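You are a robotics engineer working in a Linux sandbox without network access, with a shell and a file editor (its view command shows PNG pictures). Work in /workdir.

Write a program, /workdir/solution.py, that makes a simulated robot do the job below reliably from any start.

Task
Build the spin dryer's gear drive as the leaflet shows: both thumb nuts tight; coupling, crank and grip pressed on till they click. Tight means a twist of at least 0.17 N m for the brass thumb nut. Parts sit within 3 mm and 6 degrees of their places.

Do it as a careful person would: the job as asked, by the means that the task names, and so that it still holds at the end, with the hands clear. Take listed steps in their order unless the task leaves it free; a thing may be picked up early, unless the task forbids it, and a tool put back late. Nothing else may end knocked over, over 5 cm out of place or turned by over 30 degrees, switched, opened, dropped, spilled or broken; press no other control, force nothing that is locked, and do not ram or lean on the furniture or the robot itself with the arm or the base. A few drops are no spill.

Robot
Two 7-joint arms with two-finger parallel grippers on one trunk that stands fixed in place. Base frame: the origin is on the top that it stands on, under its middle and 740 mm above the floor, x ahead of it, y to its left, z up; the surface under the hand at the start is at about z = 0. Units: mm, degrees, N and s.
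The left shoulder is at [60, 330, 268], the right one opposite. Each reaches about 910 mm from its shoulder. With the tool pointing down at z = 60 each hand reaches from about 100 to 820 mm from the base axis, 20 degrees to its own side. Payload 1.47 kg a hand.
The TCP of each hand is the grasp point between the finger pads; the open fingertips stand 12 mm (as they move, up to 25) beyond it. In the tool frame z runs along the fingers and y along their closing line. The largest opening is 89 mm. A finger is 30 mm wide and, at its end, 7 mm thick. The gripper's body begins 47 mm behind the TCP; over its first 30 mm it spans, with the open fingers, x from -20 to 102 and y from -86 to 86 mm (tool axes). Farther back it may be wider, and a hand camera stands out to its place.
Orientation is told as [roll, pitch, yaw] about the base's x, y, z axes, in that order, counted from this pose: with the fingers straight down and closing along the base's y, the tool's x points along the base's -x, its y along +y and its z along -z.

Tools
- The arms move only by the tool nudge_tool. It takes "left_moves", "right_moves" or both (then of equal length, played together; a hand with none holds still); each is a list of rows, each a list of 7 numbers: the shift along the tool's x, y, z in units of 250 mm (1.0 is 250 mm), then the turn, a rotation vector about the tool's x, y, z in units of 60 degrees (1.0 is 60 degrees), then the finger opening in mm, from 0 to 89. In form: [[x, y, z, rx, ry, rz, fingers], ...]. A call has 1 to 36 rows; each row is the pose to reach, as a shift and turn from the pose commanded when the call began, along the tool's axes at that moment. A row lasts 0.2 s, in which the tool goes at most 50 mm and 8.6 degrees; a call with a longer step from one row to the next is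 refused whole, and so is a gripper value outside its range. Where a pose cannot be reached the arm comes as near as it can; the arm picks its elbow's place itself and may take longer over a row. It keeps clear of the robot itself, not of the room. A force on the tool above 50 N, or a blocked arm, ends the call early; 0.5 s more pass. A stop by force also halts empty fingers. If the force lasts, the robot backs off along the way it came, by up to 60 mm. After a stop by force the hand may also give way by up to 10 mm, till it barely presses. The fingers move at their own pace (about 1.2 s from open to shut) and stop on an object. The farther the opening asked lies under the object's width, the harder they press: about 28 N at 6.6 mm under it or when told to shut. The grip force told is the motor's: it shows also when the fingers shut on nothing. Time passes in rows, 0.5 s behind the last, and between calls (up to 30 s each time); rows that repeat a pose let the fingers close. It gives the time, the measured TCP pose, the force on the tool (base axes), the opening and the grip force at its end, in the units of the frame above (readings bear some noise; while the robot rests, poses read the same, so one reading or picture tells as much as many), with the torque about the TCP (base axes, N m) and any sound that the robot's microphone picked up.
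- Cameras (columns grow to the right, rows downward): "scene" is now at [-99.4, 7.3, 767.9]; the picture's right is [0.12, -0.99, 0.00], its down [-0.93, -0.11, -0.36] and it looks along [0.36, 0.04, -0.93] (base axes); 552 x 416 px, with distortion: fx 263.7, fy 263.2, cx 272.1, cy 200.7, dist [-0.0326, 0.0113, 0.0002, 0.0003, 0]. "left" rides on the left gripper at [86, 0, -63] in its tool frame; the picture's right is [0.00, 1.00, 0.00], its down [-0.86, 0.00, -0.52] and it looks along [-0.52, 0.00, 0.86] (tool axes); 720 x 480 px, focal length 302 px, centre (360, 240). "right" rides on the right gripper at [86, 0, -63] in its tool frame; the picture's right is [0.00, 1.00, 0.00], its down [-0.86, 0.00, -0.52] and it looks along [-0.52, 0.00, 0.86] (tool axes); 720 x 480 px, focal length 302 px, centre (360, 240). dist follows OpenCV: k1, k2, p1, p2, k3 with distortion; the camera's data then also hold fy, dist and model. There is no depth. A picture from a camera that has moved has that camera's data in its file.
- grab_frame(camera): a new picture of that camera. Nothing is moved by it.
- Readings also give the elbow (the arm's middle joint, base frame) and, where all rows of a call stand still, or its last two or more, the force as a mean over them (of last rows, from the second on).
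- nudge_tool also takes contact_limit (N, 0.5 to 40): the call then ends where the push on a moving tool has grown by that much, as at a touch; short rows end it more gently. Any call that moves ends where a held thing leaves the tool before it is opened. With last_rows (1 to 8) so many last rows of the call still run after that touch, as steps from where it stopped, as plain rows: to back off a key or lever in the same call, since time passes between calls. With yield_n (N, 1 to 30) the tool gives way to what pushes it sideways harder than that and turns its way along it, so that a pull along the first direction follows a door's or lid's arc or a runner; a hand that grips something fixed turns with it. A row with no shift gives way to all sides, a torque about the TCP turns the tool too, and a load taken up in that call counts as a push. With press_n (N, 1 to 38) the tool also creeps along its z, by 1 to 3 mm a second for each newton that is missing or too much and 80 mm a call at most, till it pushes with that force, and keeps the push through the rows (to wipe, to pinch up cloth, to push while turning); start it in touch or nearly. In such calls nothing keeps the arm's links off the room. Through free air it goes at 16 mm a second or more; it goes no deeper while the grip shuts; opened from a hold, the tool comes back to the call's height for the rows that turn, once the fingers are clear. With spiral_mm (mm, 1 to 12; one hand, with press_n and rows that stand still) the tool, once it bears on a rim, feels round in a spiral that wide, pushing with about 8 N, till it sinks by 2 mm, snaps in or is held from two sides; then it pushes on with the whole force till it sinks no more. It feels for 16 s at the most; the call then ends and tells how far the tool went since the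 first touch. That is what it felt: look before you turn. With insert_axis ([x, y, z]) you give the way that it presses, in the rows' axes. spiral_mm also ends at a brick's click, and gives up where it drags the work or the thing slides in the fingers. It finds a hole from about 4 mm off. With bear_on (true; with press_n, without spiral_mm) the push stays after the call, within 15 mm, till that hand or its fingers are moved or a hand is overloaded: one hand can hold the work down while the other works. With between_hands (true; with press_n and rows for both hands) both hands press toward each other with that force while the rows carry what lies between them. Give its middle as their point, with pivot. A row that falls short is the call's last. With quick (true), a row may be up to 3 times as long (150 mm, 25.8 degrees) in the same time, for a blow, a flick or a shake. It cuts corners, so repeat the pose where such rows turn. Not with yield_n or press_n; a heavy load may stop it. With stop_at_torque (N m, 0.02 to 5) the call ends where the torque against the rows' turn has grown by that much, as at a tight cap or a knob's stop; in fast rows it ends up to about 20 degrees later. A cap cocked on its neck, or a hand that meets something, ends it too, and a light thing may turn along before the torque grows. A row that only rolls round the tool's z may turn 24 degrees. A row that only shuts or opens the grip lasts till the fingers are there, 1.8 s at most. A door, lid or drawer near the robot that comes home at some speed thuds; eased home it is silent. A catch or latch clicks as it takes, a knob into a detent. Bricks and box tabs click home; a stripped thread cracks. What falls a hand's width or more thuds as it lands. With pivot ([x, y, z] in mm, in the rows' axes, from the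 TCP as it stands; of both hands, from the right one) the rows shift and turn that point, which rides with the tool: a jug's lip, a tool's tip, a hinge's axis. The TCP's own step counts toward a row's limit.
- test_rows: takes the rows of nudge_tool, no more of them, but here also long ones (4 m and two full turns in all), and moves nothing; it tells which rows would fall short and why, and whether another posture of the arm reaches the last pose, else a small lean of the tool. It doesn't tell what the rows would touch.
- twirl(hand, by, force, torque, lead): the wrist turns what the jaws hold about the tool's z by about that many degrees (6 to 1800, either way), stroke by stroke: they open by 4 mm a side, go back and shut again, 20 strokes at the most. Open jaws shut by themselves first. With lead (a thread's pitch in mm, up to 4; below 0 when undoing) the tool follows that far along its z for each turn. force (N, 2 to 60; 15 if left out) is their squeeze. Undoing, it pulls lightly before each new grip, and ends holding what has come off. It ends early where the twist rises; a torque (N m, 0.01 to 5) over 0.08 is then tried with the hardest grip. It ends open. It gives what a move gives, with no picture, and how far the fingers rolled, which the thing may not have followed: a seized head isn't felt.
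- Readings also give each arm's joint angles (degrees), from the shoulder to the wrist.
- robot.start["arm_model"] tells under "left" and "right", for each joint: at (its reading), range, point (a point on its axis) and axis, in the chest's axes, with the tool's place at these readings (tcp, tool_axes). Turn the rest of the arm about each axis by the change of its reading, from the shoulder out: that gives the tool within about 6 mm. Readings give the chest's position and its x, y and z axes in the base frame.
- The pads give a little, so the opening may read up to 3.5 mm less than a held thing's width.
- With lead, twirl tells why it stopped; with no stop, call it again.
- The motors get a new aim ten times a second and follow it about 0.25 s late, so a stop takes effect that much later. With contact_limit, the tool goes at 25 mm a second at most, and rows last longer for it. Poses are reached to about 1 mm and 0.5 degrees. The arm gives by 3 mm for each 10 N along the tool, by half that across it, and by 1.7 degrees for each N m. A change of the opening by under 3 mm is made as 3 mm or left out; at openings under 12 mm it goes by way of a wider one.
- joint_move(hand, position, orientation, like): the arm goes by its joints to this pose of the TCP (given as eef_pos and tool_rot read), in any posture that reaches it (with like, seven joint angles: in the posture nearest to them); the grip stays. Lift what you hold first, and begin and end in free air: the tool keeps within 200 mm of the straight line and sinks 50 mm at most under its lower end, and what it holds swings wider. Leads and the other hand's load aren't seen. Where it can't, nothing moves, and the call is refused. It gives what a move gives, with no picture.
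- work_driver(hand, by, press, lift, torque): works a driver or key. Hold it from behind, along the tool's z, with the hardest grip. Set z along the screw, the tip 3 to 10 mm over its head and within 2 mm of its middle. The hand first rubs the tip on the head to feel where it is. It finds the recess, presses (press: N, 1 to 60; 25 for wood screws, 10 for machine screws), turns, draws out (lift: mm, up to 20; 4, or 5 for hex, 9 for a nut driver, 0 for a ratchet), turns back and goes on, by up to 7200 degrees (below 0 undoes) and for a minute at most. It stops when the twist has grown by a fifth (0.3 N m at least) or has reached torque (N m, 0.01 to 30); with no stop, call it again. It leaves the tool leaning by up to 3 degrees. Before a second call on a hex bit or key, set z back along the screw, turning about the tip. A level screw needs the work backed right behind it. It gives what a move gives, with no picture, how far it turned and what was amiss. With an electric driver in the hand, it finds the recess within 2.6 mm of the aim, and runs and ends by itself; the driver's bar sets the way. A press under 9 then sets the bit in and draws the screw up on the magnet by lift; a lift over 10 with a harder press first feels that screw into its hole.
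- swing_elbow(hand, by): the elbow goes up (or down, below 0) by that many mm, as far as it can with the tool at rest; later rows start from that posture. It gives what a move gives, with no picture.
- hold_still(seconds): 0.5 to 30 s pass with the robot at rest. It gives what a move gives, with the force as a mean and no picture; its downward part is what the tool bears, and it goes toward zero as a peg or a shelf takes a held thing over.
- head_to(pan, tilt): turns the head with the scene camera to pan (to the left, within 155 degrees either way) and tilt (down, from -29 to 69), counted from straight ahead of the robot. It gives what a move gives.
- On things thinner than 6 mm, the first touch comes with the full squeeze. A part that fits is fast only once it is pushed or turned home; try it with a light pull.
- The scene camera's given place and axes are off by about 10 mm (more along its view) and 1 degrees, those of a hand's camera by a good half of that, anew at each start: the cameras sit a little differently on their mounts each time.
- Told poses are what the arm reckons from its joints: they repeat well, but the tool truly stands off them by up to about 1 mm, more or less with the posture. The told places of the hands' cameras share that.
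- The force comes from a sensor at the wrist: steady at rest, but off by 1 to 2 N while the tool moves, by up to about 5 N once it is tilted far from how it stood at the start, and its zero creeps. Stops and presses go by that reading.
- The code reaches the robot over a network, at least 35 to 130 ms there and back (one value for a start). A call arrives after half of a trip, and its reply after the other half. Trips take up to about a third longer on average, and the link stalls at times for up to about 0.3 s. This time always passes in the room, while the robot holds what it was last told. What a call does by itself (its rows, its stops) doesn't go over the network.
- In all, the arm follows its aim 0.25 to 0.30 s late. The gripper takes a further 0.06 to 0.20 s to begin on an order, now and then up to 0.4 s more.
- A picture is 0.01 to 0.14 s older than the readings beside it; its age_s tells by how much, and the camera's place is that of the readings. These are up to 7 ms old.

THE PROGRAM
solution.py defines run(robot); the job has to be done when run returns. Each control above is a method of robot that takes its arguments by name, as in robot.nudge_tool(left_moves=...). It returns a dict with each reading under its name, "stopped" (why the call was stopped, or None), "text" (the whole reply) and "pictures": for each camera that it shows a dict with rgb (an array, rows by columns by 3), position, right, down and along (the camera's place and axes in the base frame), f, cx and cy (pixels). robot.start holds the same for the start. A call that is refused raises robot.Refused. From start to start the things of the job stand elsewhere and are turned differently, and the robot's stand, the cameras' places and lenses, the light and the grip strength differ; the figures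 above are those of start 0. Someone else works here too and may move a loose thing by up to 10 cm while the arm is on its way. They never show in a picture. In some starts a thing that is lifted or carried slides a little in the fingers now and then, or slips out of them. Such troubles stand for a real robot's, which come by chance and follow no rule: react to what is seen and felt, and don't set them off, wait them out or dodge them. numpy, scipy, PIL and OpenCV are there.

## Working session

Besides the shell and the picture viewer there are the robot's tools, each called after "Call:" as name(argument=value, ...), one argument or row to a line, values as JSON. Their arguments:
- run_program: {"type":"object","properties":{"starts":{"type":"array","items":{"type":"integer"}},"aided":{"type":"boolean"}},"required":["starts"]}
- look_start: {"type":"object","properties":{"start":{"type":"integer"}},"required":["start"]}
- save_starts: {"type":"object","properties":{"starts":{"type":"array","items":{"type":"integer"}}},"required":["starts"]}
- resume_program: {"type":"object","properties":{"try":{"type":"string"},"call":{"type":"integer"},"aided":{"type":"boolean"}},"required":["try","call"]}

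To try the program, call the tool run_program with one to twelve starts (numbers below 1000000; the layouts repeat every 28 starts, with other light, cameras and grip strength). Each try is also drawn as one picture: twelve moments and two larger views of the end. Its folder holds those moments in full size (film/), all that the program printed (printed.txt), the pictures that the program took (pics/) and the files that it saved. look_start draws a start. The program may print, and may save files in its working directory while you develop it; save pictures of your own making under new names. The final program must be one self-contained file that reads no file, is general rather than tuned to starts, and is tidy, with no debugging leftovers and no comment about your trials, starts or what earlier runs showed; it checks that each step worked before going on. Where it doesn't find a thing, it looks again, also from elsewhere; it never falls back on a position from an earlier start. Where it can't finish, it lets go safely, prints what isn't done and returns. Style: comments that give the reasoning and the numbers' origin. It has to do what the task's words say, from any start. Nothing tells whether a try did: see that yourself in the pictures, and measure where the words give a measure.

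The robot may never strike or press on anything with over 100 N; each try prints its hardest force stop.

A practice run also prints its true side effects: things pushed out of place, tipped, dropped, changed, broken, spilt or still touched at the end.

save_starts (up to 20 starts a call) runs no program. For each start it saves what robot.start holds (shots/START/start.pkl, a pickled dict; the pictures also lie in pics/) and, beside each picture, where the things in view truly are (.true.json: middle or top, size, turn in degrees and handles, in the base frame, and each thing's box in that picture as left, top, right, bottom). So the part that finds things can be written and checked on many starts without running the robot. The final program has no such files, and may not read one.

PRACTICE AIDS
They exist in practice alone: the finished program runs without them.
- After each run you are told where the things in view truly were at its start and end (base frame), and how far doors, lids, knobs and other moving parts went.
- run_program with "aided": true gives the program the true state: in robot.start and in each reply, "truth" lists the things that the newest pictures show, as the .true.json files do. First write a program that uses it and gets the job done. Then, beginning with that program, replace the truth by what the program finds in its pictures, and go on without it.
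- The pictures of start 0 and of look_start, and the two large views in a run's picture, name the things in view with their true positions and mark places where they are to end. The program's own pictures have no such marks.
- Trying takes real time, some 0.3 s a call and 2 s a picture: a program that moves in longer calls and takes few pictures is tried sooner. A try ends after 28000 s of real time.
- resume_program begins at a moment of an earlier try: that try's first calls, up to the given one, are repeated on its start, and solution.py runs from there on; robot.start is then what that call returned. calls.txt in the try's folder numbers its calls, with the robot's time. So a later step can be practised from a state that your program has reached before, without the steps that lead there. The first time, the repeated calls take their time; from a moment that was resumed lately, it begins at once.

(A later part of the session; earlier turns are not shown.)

```bash
cd /workdir && cat src/c_vision.py src/d_room.py
```

```text
# ---------------------------------------------------------------------------------------------
# Matching bodies to pictures by their edges
# ---------------------------------------------------------------------------------------------

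def told_pose(picture):
    T = shift(*picture["position"])
    T[:3, :3] = Rotation.from_matrix(np.array([picture[k] for k in ("right", "down", "along")]).T).as_matrix()
    return T


class View:
    """One picture, taken from pose."""

    def __init__(self, picture, pose, hiding=()):
        self.rgb = picture["rgb"]
        self.image = cv2.GaussianBlur(self.rgb.astype(np.float32), (0, 0), 0.6)
        self.pose = pose
        self.eye = self.pose[:3, 3]
        self.f = np.array([picture["f"], picture.get("fy", picture["f"])])
        self.centre = np.array([picture["cx"], picture["cy"]]) - 0.5  # pixel middles are whole
        self.dist = picture.get("dist")
        self.size = np.array(self.rgb.shape[1::-1])
        self.hiding = list(hiding)  # (body, pose) of what the hand itself puts into the picture

    def project(self, points):
        C = (points - self.eye) @ self.pose[:3, :3]
        p = C[..., :2] / np.maximum(C[..., 2:], 1.0)
        if self.dist is not None:
            r2 = np.minimum((p * p).sum(-1, keepdims=True), 2.5)
            p = p * (1 + self.dist[0] * r2 + self.dist[1] * r2 ** 2)
        return p * self.f + self.centre

    def shows(self, pixels, border=3):
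        return ((pixels > border) & (pixels < self.size - 1 - border)).all(-1)

    def colours(self, pixels):
        p = pixels.astype(np.float32)
        return cv2.remap(self.image, p[..., 0], p[..., 1], cv2.INTER_LINEAR,
                         borderMode=cv2.BORDER_REPLICATE)

    def contour(self, body, T, others=(), step=2.0):
        """Points on the body's visible edges, about step pixels apart, with their image normals."""
        starts, ends = [], []
        for k, lump in enumerate(body.solids + body.rims):
            if k < len(body.solids):
                flat = self.project(carry(T, lump)).astype(np.float32)
                lump = lump[cv2.convexHull(flat, returnPoints=False)[:, 0]]
            starts.append(lump)
            ends.append(np.roll(lump, -1, 0))
        A, B = np.vstack(starts), np.vstack(ends)
        along = self.project(carry(T, B)) - self.project(carry(T, A))
        length = norm(along, axis=1) + 1e-9
        run = np.r_[0, np.cumsum(np.minimum(length, 1000))]
        at = np.arange(step / 2, run[-1], step)
        k = np.searchsorted(run, at) - 1
        own = A[k] + (B - A)[k] * ((at - run[k]) / np.diff(run)[k])[:, None]
        normals = (along[:, ::-1] * [1, -1] / length[:, None])[k]
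        points = carry(T, own)
        seen = self.shows(self.project(points))
        eye = carry(inv(T), self.eye)
        seen[seen] = ~body.hides(eye, 2 * own[seen] - eye if body.matt else own[seen], -0.12)
        for other, U in self.hiding + list(others):
            back = inv(U)
            seen[seen] = ~other.hides(carry(back, self.eye), carry(back, points[seen]), 0.7)
        return points[seen], normals[seen]

    def edges(self, pixels, normals, reach):
        """The offset of the strongest near edge along each normal, and its strength from 0 to 1."""
        t = np.arange(-reach - 1, reach + 1.01, 0.5)
        line = pixels[:, None] + t[None, :, None] * normals[:, None]
        sideways = normals[:, None, ::-1] * [-1, 1]
        profile = sum(self.colours(line + s * sideways) for s in (-0.8, 0, 0.8)) / 3
        g = norm(profile[:, 2:] - profile[:, :-2], axis=2)
        t = t[2:-2]
        peak = (g[:, 1:-1] >= g[:, :-2]) & (g[:, 1:-1] > g[:, 2:])
        k = np.argmax(peak * g[:, 1:-1] * np.exp(-(t / reach) ** 2), axis=1)
        a, b, c = (g[np.arange(len(g)), k + i] for i in range(3))
        offset = t[k] + 0.25 * (a - c) / np.minimum(a - 2 * b + c, -1e-6)
        return offset, np.where(peak.any(1), np.clip(b / 12, 0, 1), 0)  # 12 grey levels: beyond grain

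    def match(self, body, T, others=()):
        """The share of the body's visible edges that the picture bears out."""
        points, normals = self.contour(body, T, others)
        if len(points) < 10:
            return 0.0
        offset, strength = self.edges(self.project(points), normals, 2.0)
        return float(np.mean(strength * np.exp(-(offset / 0.8) ** 2)))

    def fit(self, body, T, sigma, frame=None, others=(), riders=(), reach=6):
        """The pose near T in which the body's edges lie on those in the picture.

        sigma tells how far it may be shifted and turned along the axes of frame (0: not at all).
        others stand in the way, riders move with it, and reach is the first search width in pixels.
        """
        frame = shift(*T[:3, 3]) if frame is None else frame
        sigma = np.array(sigma, float)
        free = np.nonzero(sigma)[0]
        x = np.zeros(6)

        def motion(x):
            return frame @ shift(*x[:3]) @ turn(*x[3:]) @ inv(frame)

        for width in [w for w in (30, 25, 20, 15, 10, 6, 4, 3, 2, 1.5, 1.5) if w <= reach]:
            now = motion(x)
            group = [(b, now @ U) for b, U in [(body, T), *riders]]
            found = [self.contour(b, U, [*others, *group[:k], *group[k + 1:]]) for k, (b, U) in enumerate(group)]
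            points, normals = (np.vstack(column) for column in zip(*found))
            if not len(points):
                break
            pixels = self.project(points)
            offset, strength = self.edges(pixels, normals, width)
            nudged = [self.project(carry(motion(x + 0.01 * np.eye(6)[k]) @ inv(now), points)) for k in free]
            J = ((np.array(nudged) - pixels) * normals).sum(2).T / 0.01
            step = np.zeros(len(free))
            for power in (1, 1, 1, 2, 2, 2):  # edges that don't agree count less and less
                w = strength / (1 + ((offset - J @ step) / (width / 4)) ** 2) ** power
                step = np.linalg.solve(J.T @ (J * w[:, None]) + np.diag(sigma[free] ** -2),
                                       J.T @ (w * offset) - x[free] / sigma[free] ** 2)
            x[free] += step
        return motion(x) @ T

    def outline(self, body, T):
        """The body's convex lumps as polygons in the picture."""
        return [cv2.convexHull(self.project(carry(T, v)).astype(np.float32))[:, 0] for v in body.lumps]

    def cover(self, things):
        """The pixels that these (body, pose) take up."""
        polygons = [p for body, T in things for p in self.outline(body, T)]
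        return filled(polygons, self.size) > 0

    def at_height(self, pixel, z):
        """Where a pixel's line of sight passes that height (for the hand cameras: no distortion)."""
        ray = self.pose[:3, :3] @ np.r_[(pixel - self.centre) / self.f, 1]
        return self.eye + ray * (z - self.eye[2]) / min(ray[2], -1e-3)


def filled(polygons, size):
    mask = np.zeros(size[::-1], np.uint8)
    for p in polygons:
        cv2.fillConvexPoly(mask, np.clip(p * 16, -1e6, 1e6).round().astype(np.int32), 1, shift=4)
    return mask


def disc(width):
    return cv2.getStructuringElement(cv2.MORPH_ELLIPSE, (width, width))

# ---------------------------------------------------------------------------------------------
# The room: wherever a camera sees the bench's top, its line of sight was free
# ---------------------------------------------------------------------------------------------

class Room:
    CELL = 5.0
    LEVELS = (0, 25, 50, 80, 120, 170, 220)
    TALL = 280  # what has not been seen may be as tall as the leaflet, the tallest thing here

    def __init__(self):
        self.cells = np.moveaxis(np.mgrid[-600:1100:self.CELL, -1200:1200:self.CELL, :1][..., 0], 0, -1)
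        self.height = np.full(self.cells.shape[:2], self.TALL, np.float32)
        self.walls = self.edges = np.zeros((0, 3))  # (nx, ny, d): inside while n . p < d
        self.slabs = []

    def find_top(self, view, robot):
        """Set view.top: smooth stretches, outside the mask robot, with the colour of the top.

        The top is bluer than walls, floor and leaflet by 0.25 and more in log colour; coloured
        light moves its own colour by up to 0.25, but gently.
        """
        L = np.log(cv2.GaussianBlur(view.image, (0, 0), 1.4) + 8)
        slope = np.hypot(*(norm(cv2.Sobel(L, -1, *way), axis=2) for way in ((1, 0), (0, 1)))) / 8
        smooth = (slope < 0.035) & ~robot
        known = self.height == 0
        if not known.any():  # the robot stands on the top
            known = norm(self.cells - [150, 0, 0], axis=2) < 250
        pixels = view.project(self.cells[known])
        u, v = pixels[view.shows(pixels)].round().astype(int).T
        view.top = np.zeros_like(smooth)
        if smooth[v, u].sum() < 50:
            return
        L = L - np.median(L[v, u][smooth[v, u]], axis=0)
        blue, green = L @ [-2, 1, 1], L @ [-1, 2, -1]
        _, labels, stats, _ = cv2.connectedComponentsWithStats(np.uint8(smooth & (blue > -0.3)), connectivity=4)
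        areas = stats[:, cv2.CC_STAT_AREA] / labels.size
        for k in np.nonzero(areas > 0.004)[0][1:]:
            patch = labels == k
            # The leaflet's drawings have the top's colour too, but lie over no known top.
            if np.median(blue[patch]) > -0.15 and abs(np.median(green[patch])) < 0.12 and (
                    areas[k] > 0.04 or patch[v, u].sum() > 20):
                view.top |= patch

    def learn(self, view):
        for z in self.LEVELS:
            i, j = np.nonzero(self.height > z)
            pixels = view.project(self.cells[i, j] + [0, 0, z])
            shown = view.shows(pixels)
            u, v = pixels[shown].round().astype(int).T
            free = view.top[v, u]
            self.height[i[shown][free], j[shown][free]] = z

    def chart(self, things, robot_balls):
        """Work out the walls and the distances to all that is not one of the known things."""
        top = cv2.morphologyEx(np.uint8(self.height == 0), cv2.MORPH_OPEN, disc(5))
        corners = cv2.boxPoints(cv2.minAreaRect(self.cells[top > 0, :2].astype(np.float32))).astype(float)
        self.middle = np.r_[corners.mean(0), 0]
        out = (corners + np.roll(corners, 1, 0)) / 2 - self.middle[:2]
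        normals = out / norm(out, axis=1, keepdims=True)
        self.edges = np.c_[normals, (normals * corners).sum(1)]
        # The long side at the robot's back is open. At the others a wall may rise, though not
        # through where the arms stood at the start.
        back = np.argmin(normals[:, 0] / norm(out, axis=1))
        self.walls = np.delete(self.edges, back, 0) + [0, 0, 15]  # the top's rim isn't in its mask
        middles, radii = robot_balls
        self.walls[:, 2] = np.maximum(self.walls[:, 2], (middles[:, :2] @ self.walls[:, :2].T + radii[:, None]).max(0))

        for body, T in things:
            near = norm(self.cells - T[:3, 3] * [1, 1, 0], axis=2) < body.radius + norm(body.middle[:2]) + 20
            gaps = [body.distance(carry(inv(T), self.cells[near] + [0, 0, z])) for z in (5, 18)]
            self.height[near] *= np.min(gaps, axis=0) > 15
        height = self.height * (self.cells[..., :2] @ normals[back] < self.edges[back, 2] - 20)
        height *= cv2.morphologyEx(np.uint8(height > 0), cv2.MORPH_OPEN, disc(13))  # narrower is a part or a shadow
        self.slabs = []
        for below, z in zip(self.LEVELS, self.LEVELS[1:] + (self.TALL,)):
            solid = np.uint8(height > below)
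            outside, inside = (cv2.distanceTransform(m, cv2.DIST_L2, cv2.DIST_MASK_PRECISE) for m in (1 - solid, solid))
            self.slabs.append((z, (outside - inside) * self.CELL))

    def index(self, points):
        k = ((points[..., :2] - self.cells[0, 0, :2]) / self.CELL).round().astype(int)
        return tuple(np.moveaxis(np.clip(k, 0, np.array(self.height.shape) - 1), -1, 0))

    def distance(self, points):
        """From each point to the nearest obstacle that stands on the top; below 0 inside."""
        at, gaps = self.index(points), []
        for z, plan in self.slabs:
            beside, over = plan[at], points[..., 2] - z
            gaps.append(np.where((beside > 0) & (over > 0), np.hypot(beside, over), np.maximum(beside, over)))
        return np.min(gaps, axis=0)

    @staticmethod
    def inside(lines, points):
        return (lines[:, 2] - points[..., :2] @ lines[:, :2].T).min(-1)


# ---------------------------------------------------------------------------------------------
# Finding things by colour, shape and edges
# ---------------------------------------------------------------------------------------------

def tints(view):
    """Each pixel against the top around it, in log colour: brightness, warmth and greenness."""
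    L, top = np.log(view.image + 8), view.top.astype(np.float32)
    small = cv2.resize(np.dstack([L * top[..., None], top]), None, fx=0.25, fy=0.25, interpolation=cv2.INTER_AREA)
    spread = sum(weight * cv2.GaussianBlur(small, (0, 0), s) for weight, s in ((1, 2.5), (1e-2, 8), (1e-4, 30)))
    D = L - cv2.resize(spread[..., :3] / (spread[..., 3:] + 1e-20), tuple(view.size))
    return cv2.GaussianBlur(D, (0, 0), 0.6) @ np.float32([[1 / 3, 1, -0.5], [1 / 3, 0, 1], [1 / 3, -1, -0.5]])


def tinted(view, kind):
    low, high = np.array(KINDS[kind].tint).T
    return ((view.tints > low) & (view.tints < high)).all(2)


def overlay(view, signs, scale, body, T, slide):
    """Slide the body's outline over signs (+1 tinted, -1 not): how well it fills, and the pose then."""
    polygons = [p * scale for p in view.outline(body, T)]
    low, high = np.vstack(polygons).min(0).astype(int) - 5, np.vstack(polygons).max(0).astype(int) + 6
    shape = filled([p - low for p in polygons], high - low)
    inner, around = cv2.erode(shape, disc(3)), cv2.dilate(shape, disc(7)) - shape
    stamp = np.float32(inner / max(inner.sum(), 1) - around / max(around.sum(), 1)) / 2
    rows, columns = (np.arange(low[k] - slide, high[k] + slide) for k in (1, 0))
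    fits = cv2.matchTemplate(signs.take(rows, 0, mode="clip").take(columns, 1, mode="clip"), stamp, cv2.TM_CCORR)
    _, best, _, where = cv2.minMaxLoc(fits)
    middle = carry(T, body.middle)
    moved = view.at_height(view.project(middle) + (np.array(where) - slide) / scale, middle[2])
    return best, shift(*(moved - middle)) @ T


def in_sight(view, body, T, blind):
    shape = cv2.dilate(filled([p + 200 for p in view.outline(body, T)], view.size + 400), disc(7)) > 0
    return np.pad(blind, 200, constant_values=True)[shape].sum() < 0.07 * shape.sum()


def sightings(view, kind, blind, where, odds=0.75):
    """(score, pose) of whatever looks like that kind, outside the mask blind, at places where(point)."""
    body, rests = KINDS[kind].body, KINDS[kind].rests
    mask = tinted(view, kind) & ~blind
    signs = np.float32(2 * mask - 1) * ~blind
    signs[[0, -1]] = signs[:, [0, -1]] = 0
    blobs = cv2.morphologyEx(np.uint8(mask), cv2.MORPH_OPEN, disc(3))
    count, labels, stats, middles = cv2.connectedComponentsWithStats(cv2.dilate(blobs, disc(3)))
    found = []
    for k in range(1, count):
        middle = view.at_height(middles[k], 15)
        pixel = np.dot(middle - view.eye, view.pose[:3, 2]) / view.f[0]  # its size there, in mm
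        if not (0.4 < max(stats[k, 2:4]) * pixel / body.radius < 5 and where(middle)):
            continue
        rim = cv2.dilate(np.uint8(labels == k), disc(25)) > cv2.dilate(np.uint8(labels == k), disc(15))
        if view.top[rim].mean() < 0.25:  # a part has the top around it
            continue
        scale = min(1, max(pixel / 1.5, 14 * pixel / body.radius))
        scaled = cv2.resize(signs, None, fx=scale, fy=scale, interpolation=cv2.INTER_AREA)
        step = int(np.clip(600 / body.radius, 6, 20))
        guesses = []
        for rest in rests:
            for spin in range(0, 360, 360 if KINDS[kind].round and abs(rest[2, 2]) > 0.99 else step):
                T = turn(z=spin) @ rest
                own = carry(T, body.middle)
                T = shift(*(view.at_height(middles[k], own[2]) - own)) @ T
                fill, T = overlay(view, scaled, scale, body, T, int(0.7 * body.radius / pixel * scale) + 2)
                guesses.append((fill * (1 if np.isclose(rest[2, 2], rests[0][2, 2], atol=0.1) else odds), T))
        guesses.sort(key=lambda guess: -guess[0])
        tried = [(fill, view.fit(body, T, [4, 4, 0, 0, 0, 6], shift(*carry(T, body.middle))))
                 for fill, T in guesses[:6] if fill > max(0.4, guesses[0][0] - 0.15)]
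        if tried:
            score, T = max(((fill * view.match(body, T), T) for fill, T in tried), key=lambda one: one[0])
            if in_sight(view, body, T, blind):  # else it may be a piece of something else
                found.append((score, T))
    return found
```

```bash
cd /workdir && cat src/e_arm.py src/f_bench.py
```

```text
# ---------------------------------------------------------------------------------------------
# The arms: kinematics, and balls that stand for their bulk
# ---------------------------------------------------------------------------------------------

SHOULDER = {"left": np.array([60.0, 330, 268]), "right": np.array([60.0, -330, 268])}
SENSE = {"left": -1, "right": 1}  # the left arm counts joints 1, 3, 5 and 7 the other way round
# From each joint to the next with all readings at 0, and the joints' ranges (from arm_model).
LINKS = np.array([(0, 0, 0), (0, 0, 0), (52.5, 0, 293), (-77.5, 0, 342.5), (0, 0, 0), (-76, 0, 97),
                  (0, 0, 149.8)])
LOWEST = np.array([-175, -116, -175, -3, -175, -95, -175.0]) + 4
HIGHEST = np.array([175, 118, 175, 181, 175, 178, 175.0]) - 4
# (joint, x, y, z, radius) in the frame behind that joint, from the right arm's outline in the
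# scene camera; the left arm is its mirror image. The last three balls are the wrist.
ARM_BALLS = np.array([(1, 0, -15, 0, 55), (1, 0, 78, 0, 55), (1, 0, 88, 65, 48), (1, 0, 75, 130, 52),
                      (1, 0, 0, 140, 58), (2, 15, 0, 215, 52), (3, 0, 0, 0, 58), (3, 0, -65, 0, 55),
                      (3, -38, -78, 65, 48), (3, -77.5, -62, 130, 52), (3, -77.5, 0, 140, 55),
                      (4, 0, -10, -130, 48), (4, 0, -62, -115, 45), (4, 0, -72, -55, 42),
                      (4, 0, -62, 0, 48), (5, 0, 0, 0, 52), (5, -76, 0, 0, 52), (5, -76, 0, 60, 45)])
UPPER_ARM, WRIST = slice(0, 5), slice(len(ARM_BALLS) - 3, None)  # the latter with the hand
COLUMNS = {side: Body(cores=[drum(65, 0, 25, *at[:2], 12), drum(52, 0, 200, *at[:2], 12),
                             lathe([(52, 150), (65, 220), (65, 310), (40, 325)], *at[:2], 12)])
           for side, at in SHOULDER.items()}
# The scene camera's post: foot, ball head, clamp plate and the rod that leans back.
POST = Body(cores=[drum(50, 0, 38, n=12), drum(34, 38, 92, n=12), box((-112, 78), (-30, 30), (90, 112)),
                   np.vstack([ring(18, 106, -10, n=8), ring(18, 800, -150, n=8)])])
STAND = [(body, np.eye(4)) for body in (POST, *COLUMNS.values())]


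def frames(side, Q):
    """For postures Q: each joint's place, the axes behind it, and the tool's pose."""
    Q = np.radians(np.atleast_2d(Q))
    place, axes = np.tile(SHOULDER[side], (len(Q), 1)), np.tile(np.eye(3), (len(Q), 1, 1))
    places, all_axes = [], []
    for j in range(7):
        about = np.array([0, 1, 0] if j % 2 else [0, 0, SENSE[side]])
        axes = axes @ Rotation.from_rotvec(Q[:, j, None] * about).as_matrix()
        places.append(place)
        all_axes.append(axes)
        place = place + axes @ LINKS[j]
    tool = np.tile(np.eye(4), (len(Q), 1, 1))
    tool[:, :3, :3], tool[:, :3, 3] = axes * [-1, -1, 1], place
    return np.stack(places, 1), np.stack(all_axes, 1), tool


def postures(side, goals):
    """Elbow-up postures for these tool poses, and which of them get there."""
    goals = np.reshape(goals, (-1, 4, 4))
    bearing = heading((goals[:, :3, 3] - 200 * goals[:, :3, 2] - SHOULDER[side]).T)
    Q = np.tile([0.0, 10, 0, 115, 0, 55, 0], (len(goals), 1))
    Q[:, 0] = SENSE[side] * bearing
    Q[:, 6] = wrap(SENSE[side] * (bearing - heading(goals[:, :2, 0].T)))
    willing = np.array([1, 1, 0.02, 1, 1, 1, 1])  # joint 3 would swing the elbow sideways
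    for _ in range(40):
        places, axes, tool = frames(side, Q)
        miss = np.c_[(goals[:, :3, 3] - tool[:, :3, 3]) / 300,
                     Rotation.from_matrix(goals[:, :3, :3] @ tool[:, :3, :3].swapaxes(1, 2)).as_rotvec()]
        A = np.where(np.arange(7)[:, None] % 2, axes[..., 1], SENSE[side] * axes[..., 2])
        J = np.concatenate([np.cross(A, tool[:, None, :3, 3] - places) / 300, A], 2)
        WJ = J * willing[:, None]
        step = np.degrees(WJ @ np.linalg.solve(J.swapaxes(1, 2) @ WJ + 1e-4 * np.eye(6), miss[..., None]))[..., 0]
        if np.abs(step).max() < 1e-3:
            break
        Q = np.clip(Q + step / np.maximum(1, np.abs(step).max(1, keepdims=True) / 15), LOWEST, HIGHEST)
    return Q, np.abs(miss).max(1) < 1e-3


def hand_balls(opening):
    """(x, y, z, radius) in the tool frame: fingertips, ribs, knuckles, body and camera."""
    half, tip = opening / 2, fingertip(opening)
    balls = [(x, s * (half + y), tip - back, r) for s in (1, -1) for xs, y, back, r in (
        ((-12, -4, 4, 12), 3.5, 4, 4), ((-12, 0, 12), 3.5, 13, 4), ((-8, 8), 6, 20, 8),
        ((-8, 8), 6, 34, 9), ((0,), 16, 56, 20)) for x in xs]
    balls += [(0, s * y, -72, 25) for s in (1, -1) for y in (15, max(half + 17, 40))]
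    return np.array(balls + [(45, 0, -72, 22), (82, 0, -70, 23), (0, 0, -110, 48), (0, 0, -150, 45)], float)


def arm_balls(side, Q, hand):
    """The middles (posture, ball, xyz) and the radii of the balls of an arm and its hand."""
    places, axes, tool = frames(side, Q)
    j = ARM_BALLS[:, 0].astype(int)
    arm = places[:, j] + np.einsum("nbij,bj->nbi", axes[:, j], ARM_BALLS[:, 1:4] * [1, SENSE[side], 1])
    hand_at = tool[:, None, :3, 3] + np.einsum("nij,bj->nbi", tool[:, :3, :3], hand[:, :3])
    return np.concatenate([arm, hand_at], 1), np.r_[ARM_BALLS[:, 4], hand[:, 3]]


class Trouble(Exception):
    """A step did not work."""


class Arm:
    """One arm's controls, in poses of the base frame."""

    def __init__(self, robot, side):
        self.robot, self.side = robot, side
        self.clicked = False  # whether a click was heard since this was last reset
        self.read(robot.start)
        self.asked = 89.0  # the opening last asked for
        self.load = None  # (part, its pose in the tool frame)
        self.clear_z = None  # while the hand is down at its work: the height that it came from
        self.told_camera = inv(self.pose) @ told_pose(robot.start["pictures"][side])
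        self.camera = self.told_camera  # the camera's true pose in the tool frame, once calibrated
        self.trust = 0.0  # how well the fingers' outline bore that pose out

    def read(self, reply):
        self.pose = shift(*reply[self.side + "_eef_pos"])
        self.pose[:3, :3] = Rotation.from_euler("xyz", reply[self.side + "_tool_rot"], degrees=True).as_matrix()
        self.pose = self.pose @ TOOL_DOWN
        self.joints = np.array(reply[self.side + "_joint angles"], float)
        self.opening = reply[self.side + "_grip_width"]
        self.force = np.array(reply[self.side + "_force"], float)
        self.torque = np.array(reply[self.side + "_wrist_torque"], float)
        self.stopped = reply["stopped"]
        heard = [line for line in reply["text"].splitlines() if line.startswith("heard")]
        self.clicked |= any(word in line for line in heard for word in ("snap", "click"))

    def play(self, poses, openings=None, **options):
        """One row for each pose; the fingers stay as asked, or take these openings."""
        openings = openings or [self.asked] * len(poses)
        steps = [inv(self.pose) @ T for T in poses]
        rows = [np.r_[D[:3, 3] / 250, turn_of(D) / 60, opening].round(6).tolist()
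                for D, opening in zip(steps, openings)]
        self.asked = openings[-1]
        self.read(self.robot.nudge_tool(**{self.side + "_moves": rows}, **options))

    def line(self, goal, mm=25.0, degrees=8.0, **options):
        """Go straight to goal, with at most these steps a row, and come to rest."""
        D = inv(self.pose) @ goal
        n = int(np.clip(np.ceil(max(norm(D[:3, 3]) / mm, norm(turn_of(D)) / degrees)), 1, 33))
        shares = [(k + 1) / n for k in range(n)] + [1, 1]
        self.play([self.pose @ shift(*s * D[:3, 3]) @ turn(*s * turn_of(D)) for s in shares], **options)

    def go(self, goal, **options):
        """The same, where nothing ought to be in the way."""
        self.line(goal, **options)
        if self.stopped or self.off(goal):
            raise Trouble(f"the {self.side} hand did not get there: {self.stopped}")

    def set_fingers(self, opening):
        self.play([self.pose], [opening])

    def joint_move(self, q):
        goal = frames(self.side, q)[2][0]
        angles = Rotation.from_matrix((goal @ TOOL_DOWN)[:3, :3]).as_euler("xyz", degrees=True)
        self.read(self.robot.joint_move(hand=self.side, position=goal[:3, 3].tolist(),
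                                        orientation=angles.tolist(), like=q.tolist()))

    def trace(self, q):
        """Lead the tool along the way that the joints would take to q."""
        n = int(np.abs(q - self.joints).sum() / 3) + 2
        poses = list(frames(self.side, np.linspace(self.joints, q, n))[2][1:])
        for k in range(0, len(poses), 18):
            self.play(poses[k:k + 18])
            if self.stopped:
                return

    def off(self, goal):
        """Whether the tool has stayed clearly short of goal."""
        miss = inv(self.pose) @ goal
        return norm(miss[:3, 3]) > 4 or norm(turn_of(miss)) > 3

    def look(self, picture=None):
        picture = picture or self.robot.grab_frame(camera=self.side)["pictures"][self.side]
        if self.trust < 0.92 and not self.load:
            self.calibrate(View(picture, self.told_camera))
        tool = told_pose(picture) @ inv(self.told_camera)
        view = View(picture, tool @ self.camera, [(fingers(self.opening), tool)])
        view.tool = tool
        return view

    def calibrate(self, view):
        """Find where the camera truly sits from the outline of the fingers in its picture."""
        body = fingers(self.opening)
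        # Its told place is off by about 5 mm and half a degree, which is more than one fit finds.
        guesses = [self.told_camera @ inv(self.camera)] + [shift(*at) for at in box(*[(-6, 6)] * 3)]
        for guess in guesses:
            T = view.fit(body, guess, [5, 5, 5, 0.5, 0.5, 0.5], self.told_camera, reach=30)
            if view.match(body, T) > self.trust:
                self.camera, self.trust = inv(T) @ self.told_camera, view.match(body, T)
            if self.trust > 0.88:
                break

# ---------------------------------------------------------------------------------------------
# The bench: what stands where, and safe ways for the arms between it
# ---------------------------------------------------------------------------------------------

class Part:
    def __init__(self, key):
        self.key, self.kind, self.body = key, KINDS[key], KINDS[key].body
        self.pose = None  # None while it is in a hand or not found
        self.last_place = None  # where it was last known to be
        self.lay = None  # its pose when it was last taken
        self.fallen = False  # whether it may have come to rest in an unusual way
        self.placed = False  # whether it is on its pin
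        self.done = False

    def lose(self, place):
        self.pose, self.last_place, self.placed = None, np.array(place), False


def above(T, by):
    """Backed off from a tool pose, half way between straight up and back along the fingers."""
    way = np.array([0, 0, 1]) - T[:3, 2]
    return shift(*by * way / norm(way)) @ T


def distance(a, b):
    """Between postures, in degrees of the shoulder's swing; the wrist's joints move less bulk."""
    return norm((a - b) * [1, 1, 1, 0.7, 0.4, 0.4, 0.25], axis=-1)


def sweep(corners):
    """Postures every 2 degrees along a way by the joints."""
    return np.vstack([np.linspace(a, b, int(distance(a, b) / 2) + 2) for a, b in zip(corners, corners[1:])])


def road_map(side):
    """A lattice of postures with the fingers down, and the links between neighbours."""
    reaches, heights = (190, 250, 330, 430, 540, 640), (150, 210, 280, 350, 420)
    ahead, reached = postures(side, [shift(*SHOULDER[side][:2]) @ shift(reach, 0, z) @ turn(x=180)
                                     for reach in reaches for z in heights])
    bearings, rolls = range(-168, 169, 12), range(-150, 151, 60)
    nodes = np.array([[bearing, q[1], 0, q[3], 0, q[5], roll] for bearing in bearings for roll in rolls for q in ahead])
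    index = np.arange(len(nodes)).reshape(len(bearings), len(rolls), len(reaches), len(heights))
    links = np.vstack([np.c_[np.delete(index, 0, k).ravel(), np.delete(index, -1, k).ravel()] for k in range(4)])
    return nodes, links[reached[links % len(ahead)].all(1)]


ROADS = {side: road_map(side) for side in SHOULDER}


class Bench:
    ROOMY = 25.0  # mm of air that make a way through the room safe; more earns nothing
    RISE = 80.0  # from this far above, the hand comes down to its work in a straight line

    def __init__(self, robot):
        self.robot = robot
        self.arms = {side: Arm(robot, side) for side in SHOULDER}
        self.room = Room()
        self.base = Part("base")
        self.parts = [Part(key) for key in ORDER]
        self.rest = []  # (body, pose) of the bridge's rest, once seen
        self.shunned = []  # (side, tool pose) that proved hard to get to

    def other(self, arm):
        return self.arms["left" if arm.side == "right" else "right"]

    def things(self, but=()):
        return [(p.body, p.pose) for p in [self.base] + self.parts if p.pose is not None and p not in but] + self.rest

    def hand(self, arm):
        """The balls of a hand as it is now, with its load."""
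        balls = hand_balls(max(arm.opening, 12))
        if arm.load:
            part, held = arm.load
            corners = carry(held, np.vstack([v[::max(1, len(v) // 12)] for v in part.body.lumps]))
            balls = np.vstack([balls, np.c_[corners, np.full(len(corners), 2.0)]])
        return balls

    def air(self, side, Q, hand, but=(), close=False):
        """The air round each ball in each posture; the other arm's column counts, not its links.

        In close work things are known to a millimetre, so air round the fingers counts fourfold.
        """
        middles, radii = arm_balls(side, Q, hand)

        def gaps(things, middles=middles, radii=radii):
            flat = middles.reshape(-1, 3)
            least = np.min([body.distance(carry(inv(T), flat)) for body, T in things], axis=0)
            return least.reshape(middles.shape[:2]) - radii

        air = middles[..., 2] - radii
        # The holds keep the fingertips off the top; on the way, a part may have been put anywhere.
        air = np.where(radii > 15, 2 * air, np.inf) if close else air - 40
        if self.things(but):
            air = np.minimum(air, gaps(self.things(but)) * (np.where(radii > 15, 2, 4) if close else 1))
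        air = np.minimum(air, self.room.distance(middles) - radii)
        air[:, UPPER_ARM] = np.inf  # it stays above all but the leaflet, and far from that
        air = np.minimum(air, self.room.inside(self.room.walls, middles) - radii)
        air = np.minimum(air, gaps([thing for thing in STAND if thing[0] is not COLUMNS[side]]))
        own = norm(middles[:, WRIST, None] - middles[:, None, UPPER_ARM], axis=-1) - radii[UPPER_ARM]
        air[:, WRIST] = np.min([air[:, WRIST], own.min(2) - radii[WRIST],
                                gaps([(COLUMNS[side], np.eye(4))], middles[:, WRIST], radii[WRIST])], axis=0)
        return air

    def between(self, side, Q, hand, Q_other, hand_other):
        """The air from each ball of one arm, in each posture, to the other arm in any of its postures."""
        a, ra = arm_balls(side, Q, hand)
        b, rb = arm_balls("left" if side == "right" else "right", Q_other, hand_other)
        gaps = [KDTree(b[:, sized].reshape(-1, 3)).query(a, distance_upper_bound=300)[0] - rb[sized].max()
                for sized in (rb < 10, (rb >= 10) & (rb < 30), (rb >= 30) & (rb < 50), rb >= 50)]
        return np.min(gaps, axis=0) - ra

    def rate(self, side, goals, opening, but=()):
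        """The worth of working at each tool pose: about the air there and on the way down, in mm."""
        Q, reached = postures(side, [above(T, up * self.RISE) for T in goals for up in (0, 0.25, 1)])
        air = np.full(len(Q), -999.0)
        if reached.any():
            air[reached] = self.air(side, Q[reached], hand_balls(opening), but, close=True).min(1)
        air = np.minimum(air.reshape(-1, 3).min(1), self.ROOMY)
        # Prefer joints far from their ends, an arm that isn't stretched and a wrist that is bent.
        ends = np.minimum(Q - LOWEST, HIGHEST - Q)[:, [3, 5, 6]] - [0, 0, 10]
        slack = np.c_[ends, Q[:, 3] - 55, np.abs(Q[:, 5]) - 20].min(1).reshape(-1, 3).min(1)
        worth = np.where(air > 0, air * np.interp(slack, [-20, 0, 20], [0.1, 0.4, 1]) + slack / 100 + 0.3, air)
        for shunned_side, U in self.shunned:
            worth -= [30 * (side == shunned_side and norm(T[:3, 3] - U[:3, 3]) < 30
                            and norm(turn_of(inv(U) @ T)) < 25) for T in goals]
        return worth

    def route(self, arm, goal=None, parking=None):
        """Postures that lead through free air to the posture goal.

        Or, given what it costs to stay at each posture of the road map, round the other arm to one of them.
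        """
        side, hand, other = arm.side, self.hand(arm), self.other(arm)
        nodes, links = ROADS[side]
        nodes = np.vstack([nodes, arm.joints, arm.joints if goal is None else goal])
        first, last = len(nodes) - 2, len(nodes) - 1

        def air_round(Q):
            air = self.air(side, Q, hand)
            if goal is None:
                air = np.minimum(air, self.between(side, Q, hand, other.joints, self.hand(other)))
            return air, arm_balls(side, Q, hand)[0]

        ends = list(zip(*air_round(nodes[first:])))

        def toll(Q):
            """The factor on a way's length. Its ends may be tight; away from them each ball is to get clear."""
            air, middles = air_round(Q)
            due = np.min([there - 2 + 0.1 * norm(middles - at, axis=2) for there, at in ends], axis=0)
            lack = (np.minimum(due, self.ROOMY) - air).max(1).clip(0)
            return 1 + (lack / 4) ** 2 + 1e5 * (lack > 18)

        def cost(a, b):
            return toll(sweep(nodes[[a, b]])).max() * distance(nodes[a], nodes[b])

        if goal is not None and toll(sweep(nodes[first:])).max() < 1.5:
            return nodes[first:]
        tolls = np.r_[toll(nodes[:first]), 1, 1]
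        near = [(end, k) for end in (first, last)[:1 if goal is None else 2]
                for k in np.argsort(distance(nodes[end], nodes[:first]) * tolls[:first])[:20]]
        links = np.vstack([links, near])
        costs = tolls[links].max(1) * distance(*nodes[links.T])
        known = np.zeros(len(links), bool)
        if goal is None:
            links = np.vstack([links, np.c_[np.full(first, last), np.arange(first)]])
            costs, known = np.r_[costs, parking + 1], np.r_[known, np.ones(first, bool)]
        number = {frozenset(link): k for k, link in enumerate(links.tolist())}
        while True:  # only the links of the best way are looked at closely
            graph = csr_matrix((costs + 1e-6, links.T), (len(nodes),) * 2)
            total, onward = dijkstra(graph, directed=False, indices=last, return_predecessors=True)
            if total[first] > 2e4:
                raise Trouble(f"the {side} arm finds no free way")
            way = [first]
            while way[-1] != last:
                way.append(onward[way[-1]])
            used = [number[frozenset(link)] for link in zip(way, way[1:])]
            if known[used].all():
                break
            for k in [k for k in used if not known[k]]:
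                costs[k], known[k] = cost(*links[k]), True
        way, run, short = way[:-1] if goal is None else way, np.cumsum(np.r_[0, costs[used]]), [0]
        while short[-1] < len(way) - 1:  # cut the corners that can be cut
            a = short[-1]
            short.append(next(b for b in range(len(way) - 1, a, -1)
                              if b == a + 1 or cost(way[a], way[b]) < run[b] - run[a] + 10))
        return nodes[[way[k] for k in short]]

    def make_room(self, arm, Q):
        """Move the other arm out of the way of these postures of arm."""
        idle, Q = self.other(arm), np.vstack([arm.joints, Q])

        def apart(P, Q):
            return self.between(idle.side, P, self.hand(idle), Q, self.hand(arm)).min(1)

        if apart(idle.joints, Q) > 35:
            return
        room = apart(ROADS[idle.side][0], Q[np.linspace(0, len(Q) - 1, 12).astype(int)])
        self.follow(idle, self.route(idle, parking=np.interp(room, [10, 15, 50, 150], [1e5, 3000, 60, 0])))
        if apart(idle.joints, Q) < 8:
            raise Trouble(f"the {idle.side} arm can't make room")

    def follow(self, arm, route):
        for goal in route[1:]:
            start = arm.joints
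            if np.abs(goal - start).max() < 0.5:
                continue
            # joint_move takes only legs that keep near their straight line.
            legs = int(np.abs((goal - start) / [55, 40, 90, 60, 90, 70, 400]).max()) + 1
            for q in np.linspace(start, goal, legs + 1)[1:]:
                try:
                    arm.joint_move(q)
                except self.robot.Refused:
                    arm.trace(q)
                if arm.stopped or arm.off(frames(arm.side, q)[2][0]):
                    raise Trouble(f"the {arm.side} arm did not get there: {arm.stopped}")

    def travel(self, arm, goal, up=0.0):
        """Go through free air to up above goal, with room made for going on down."""
        try:
            over, there = postures(arm.side, [above(goal, up), goal])[0]
            route = self.route(arm, over)
            self.make_room(arm, sweep([*route, there]))
            self.follow(arm, route)
        except Trouble:
            if not (arm.load and arm.stopped):  # a lost load says nothing against the pose
                self.shunned.append((arm.side, goal))
            raise
```

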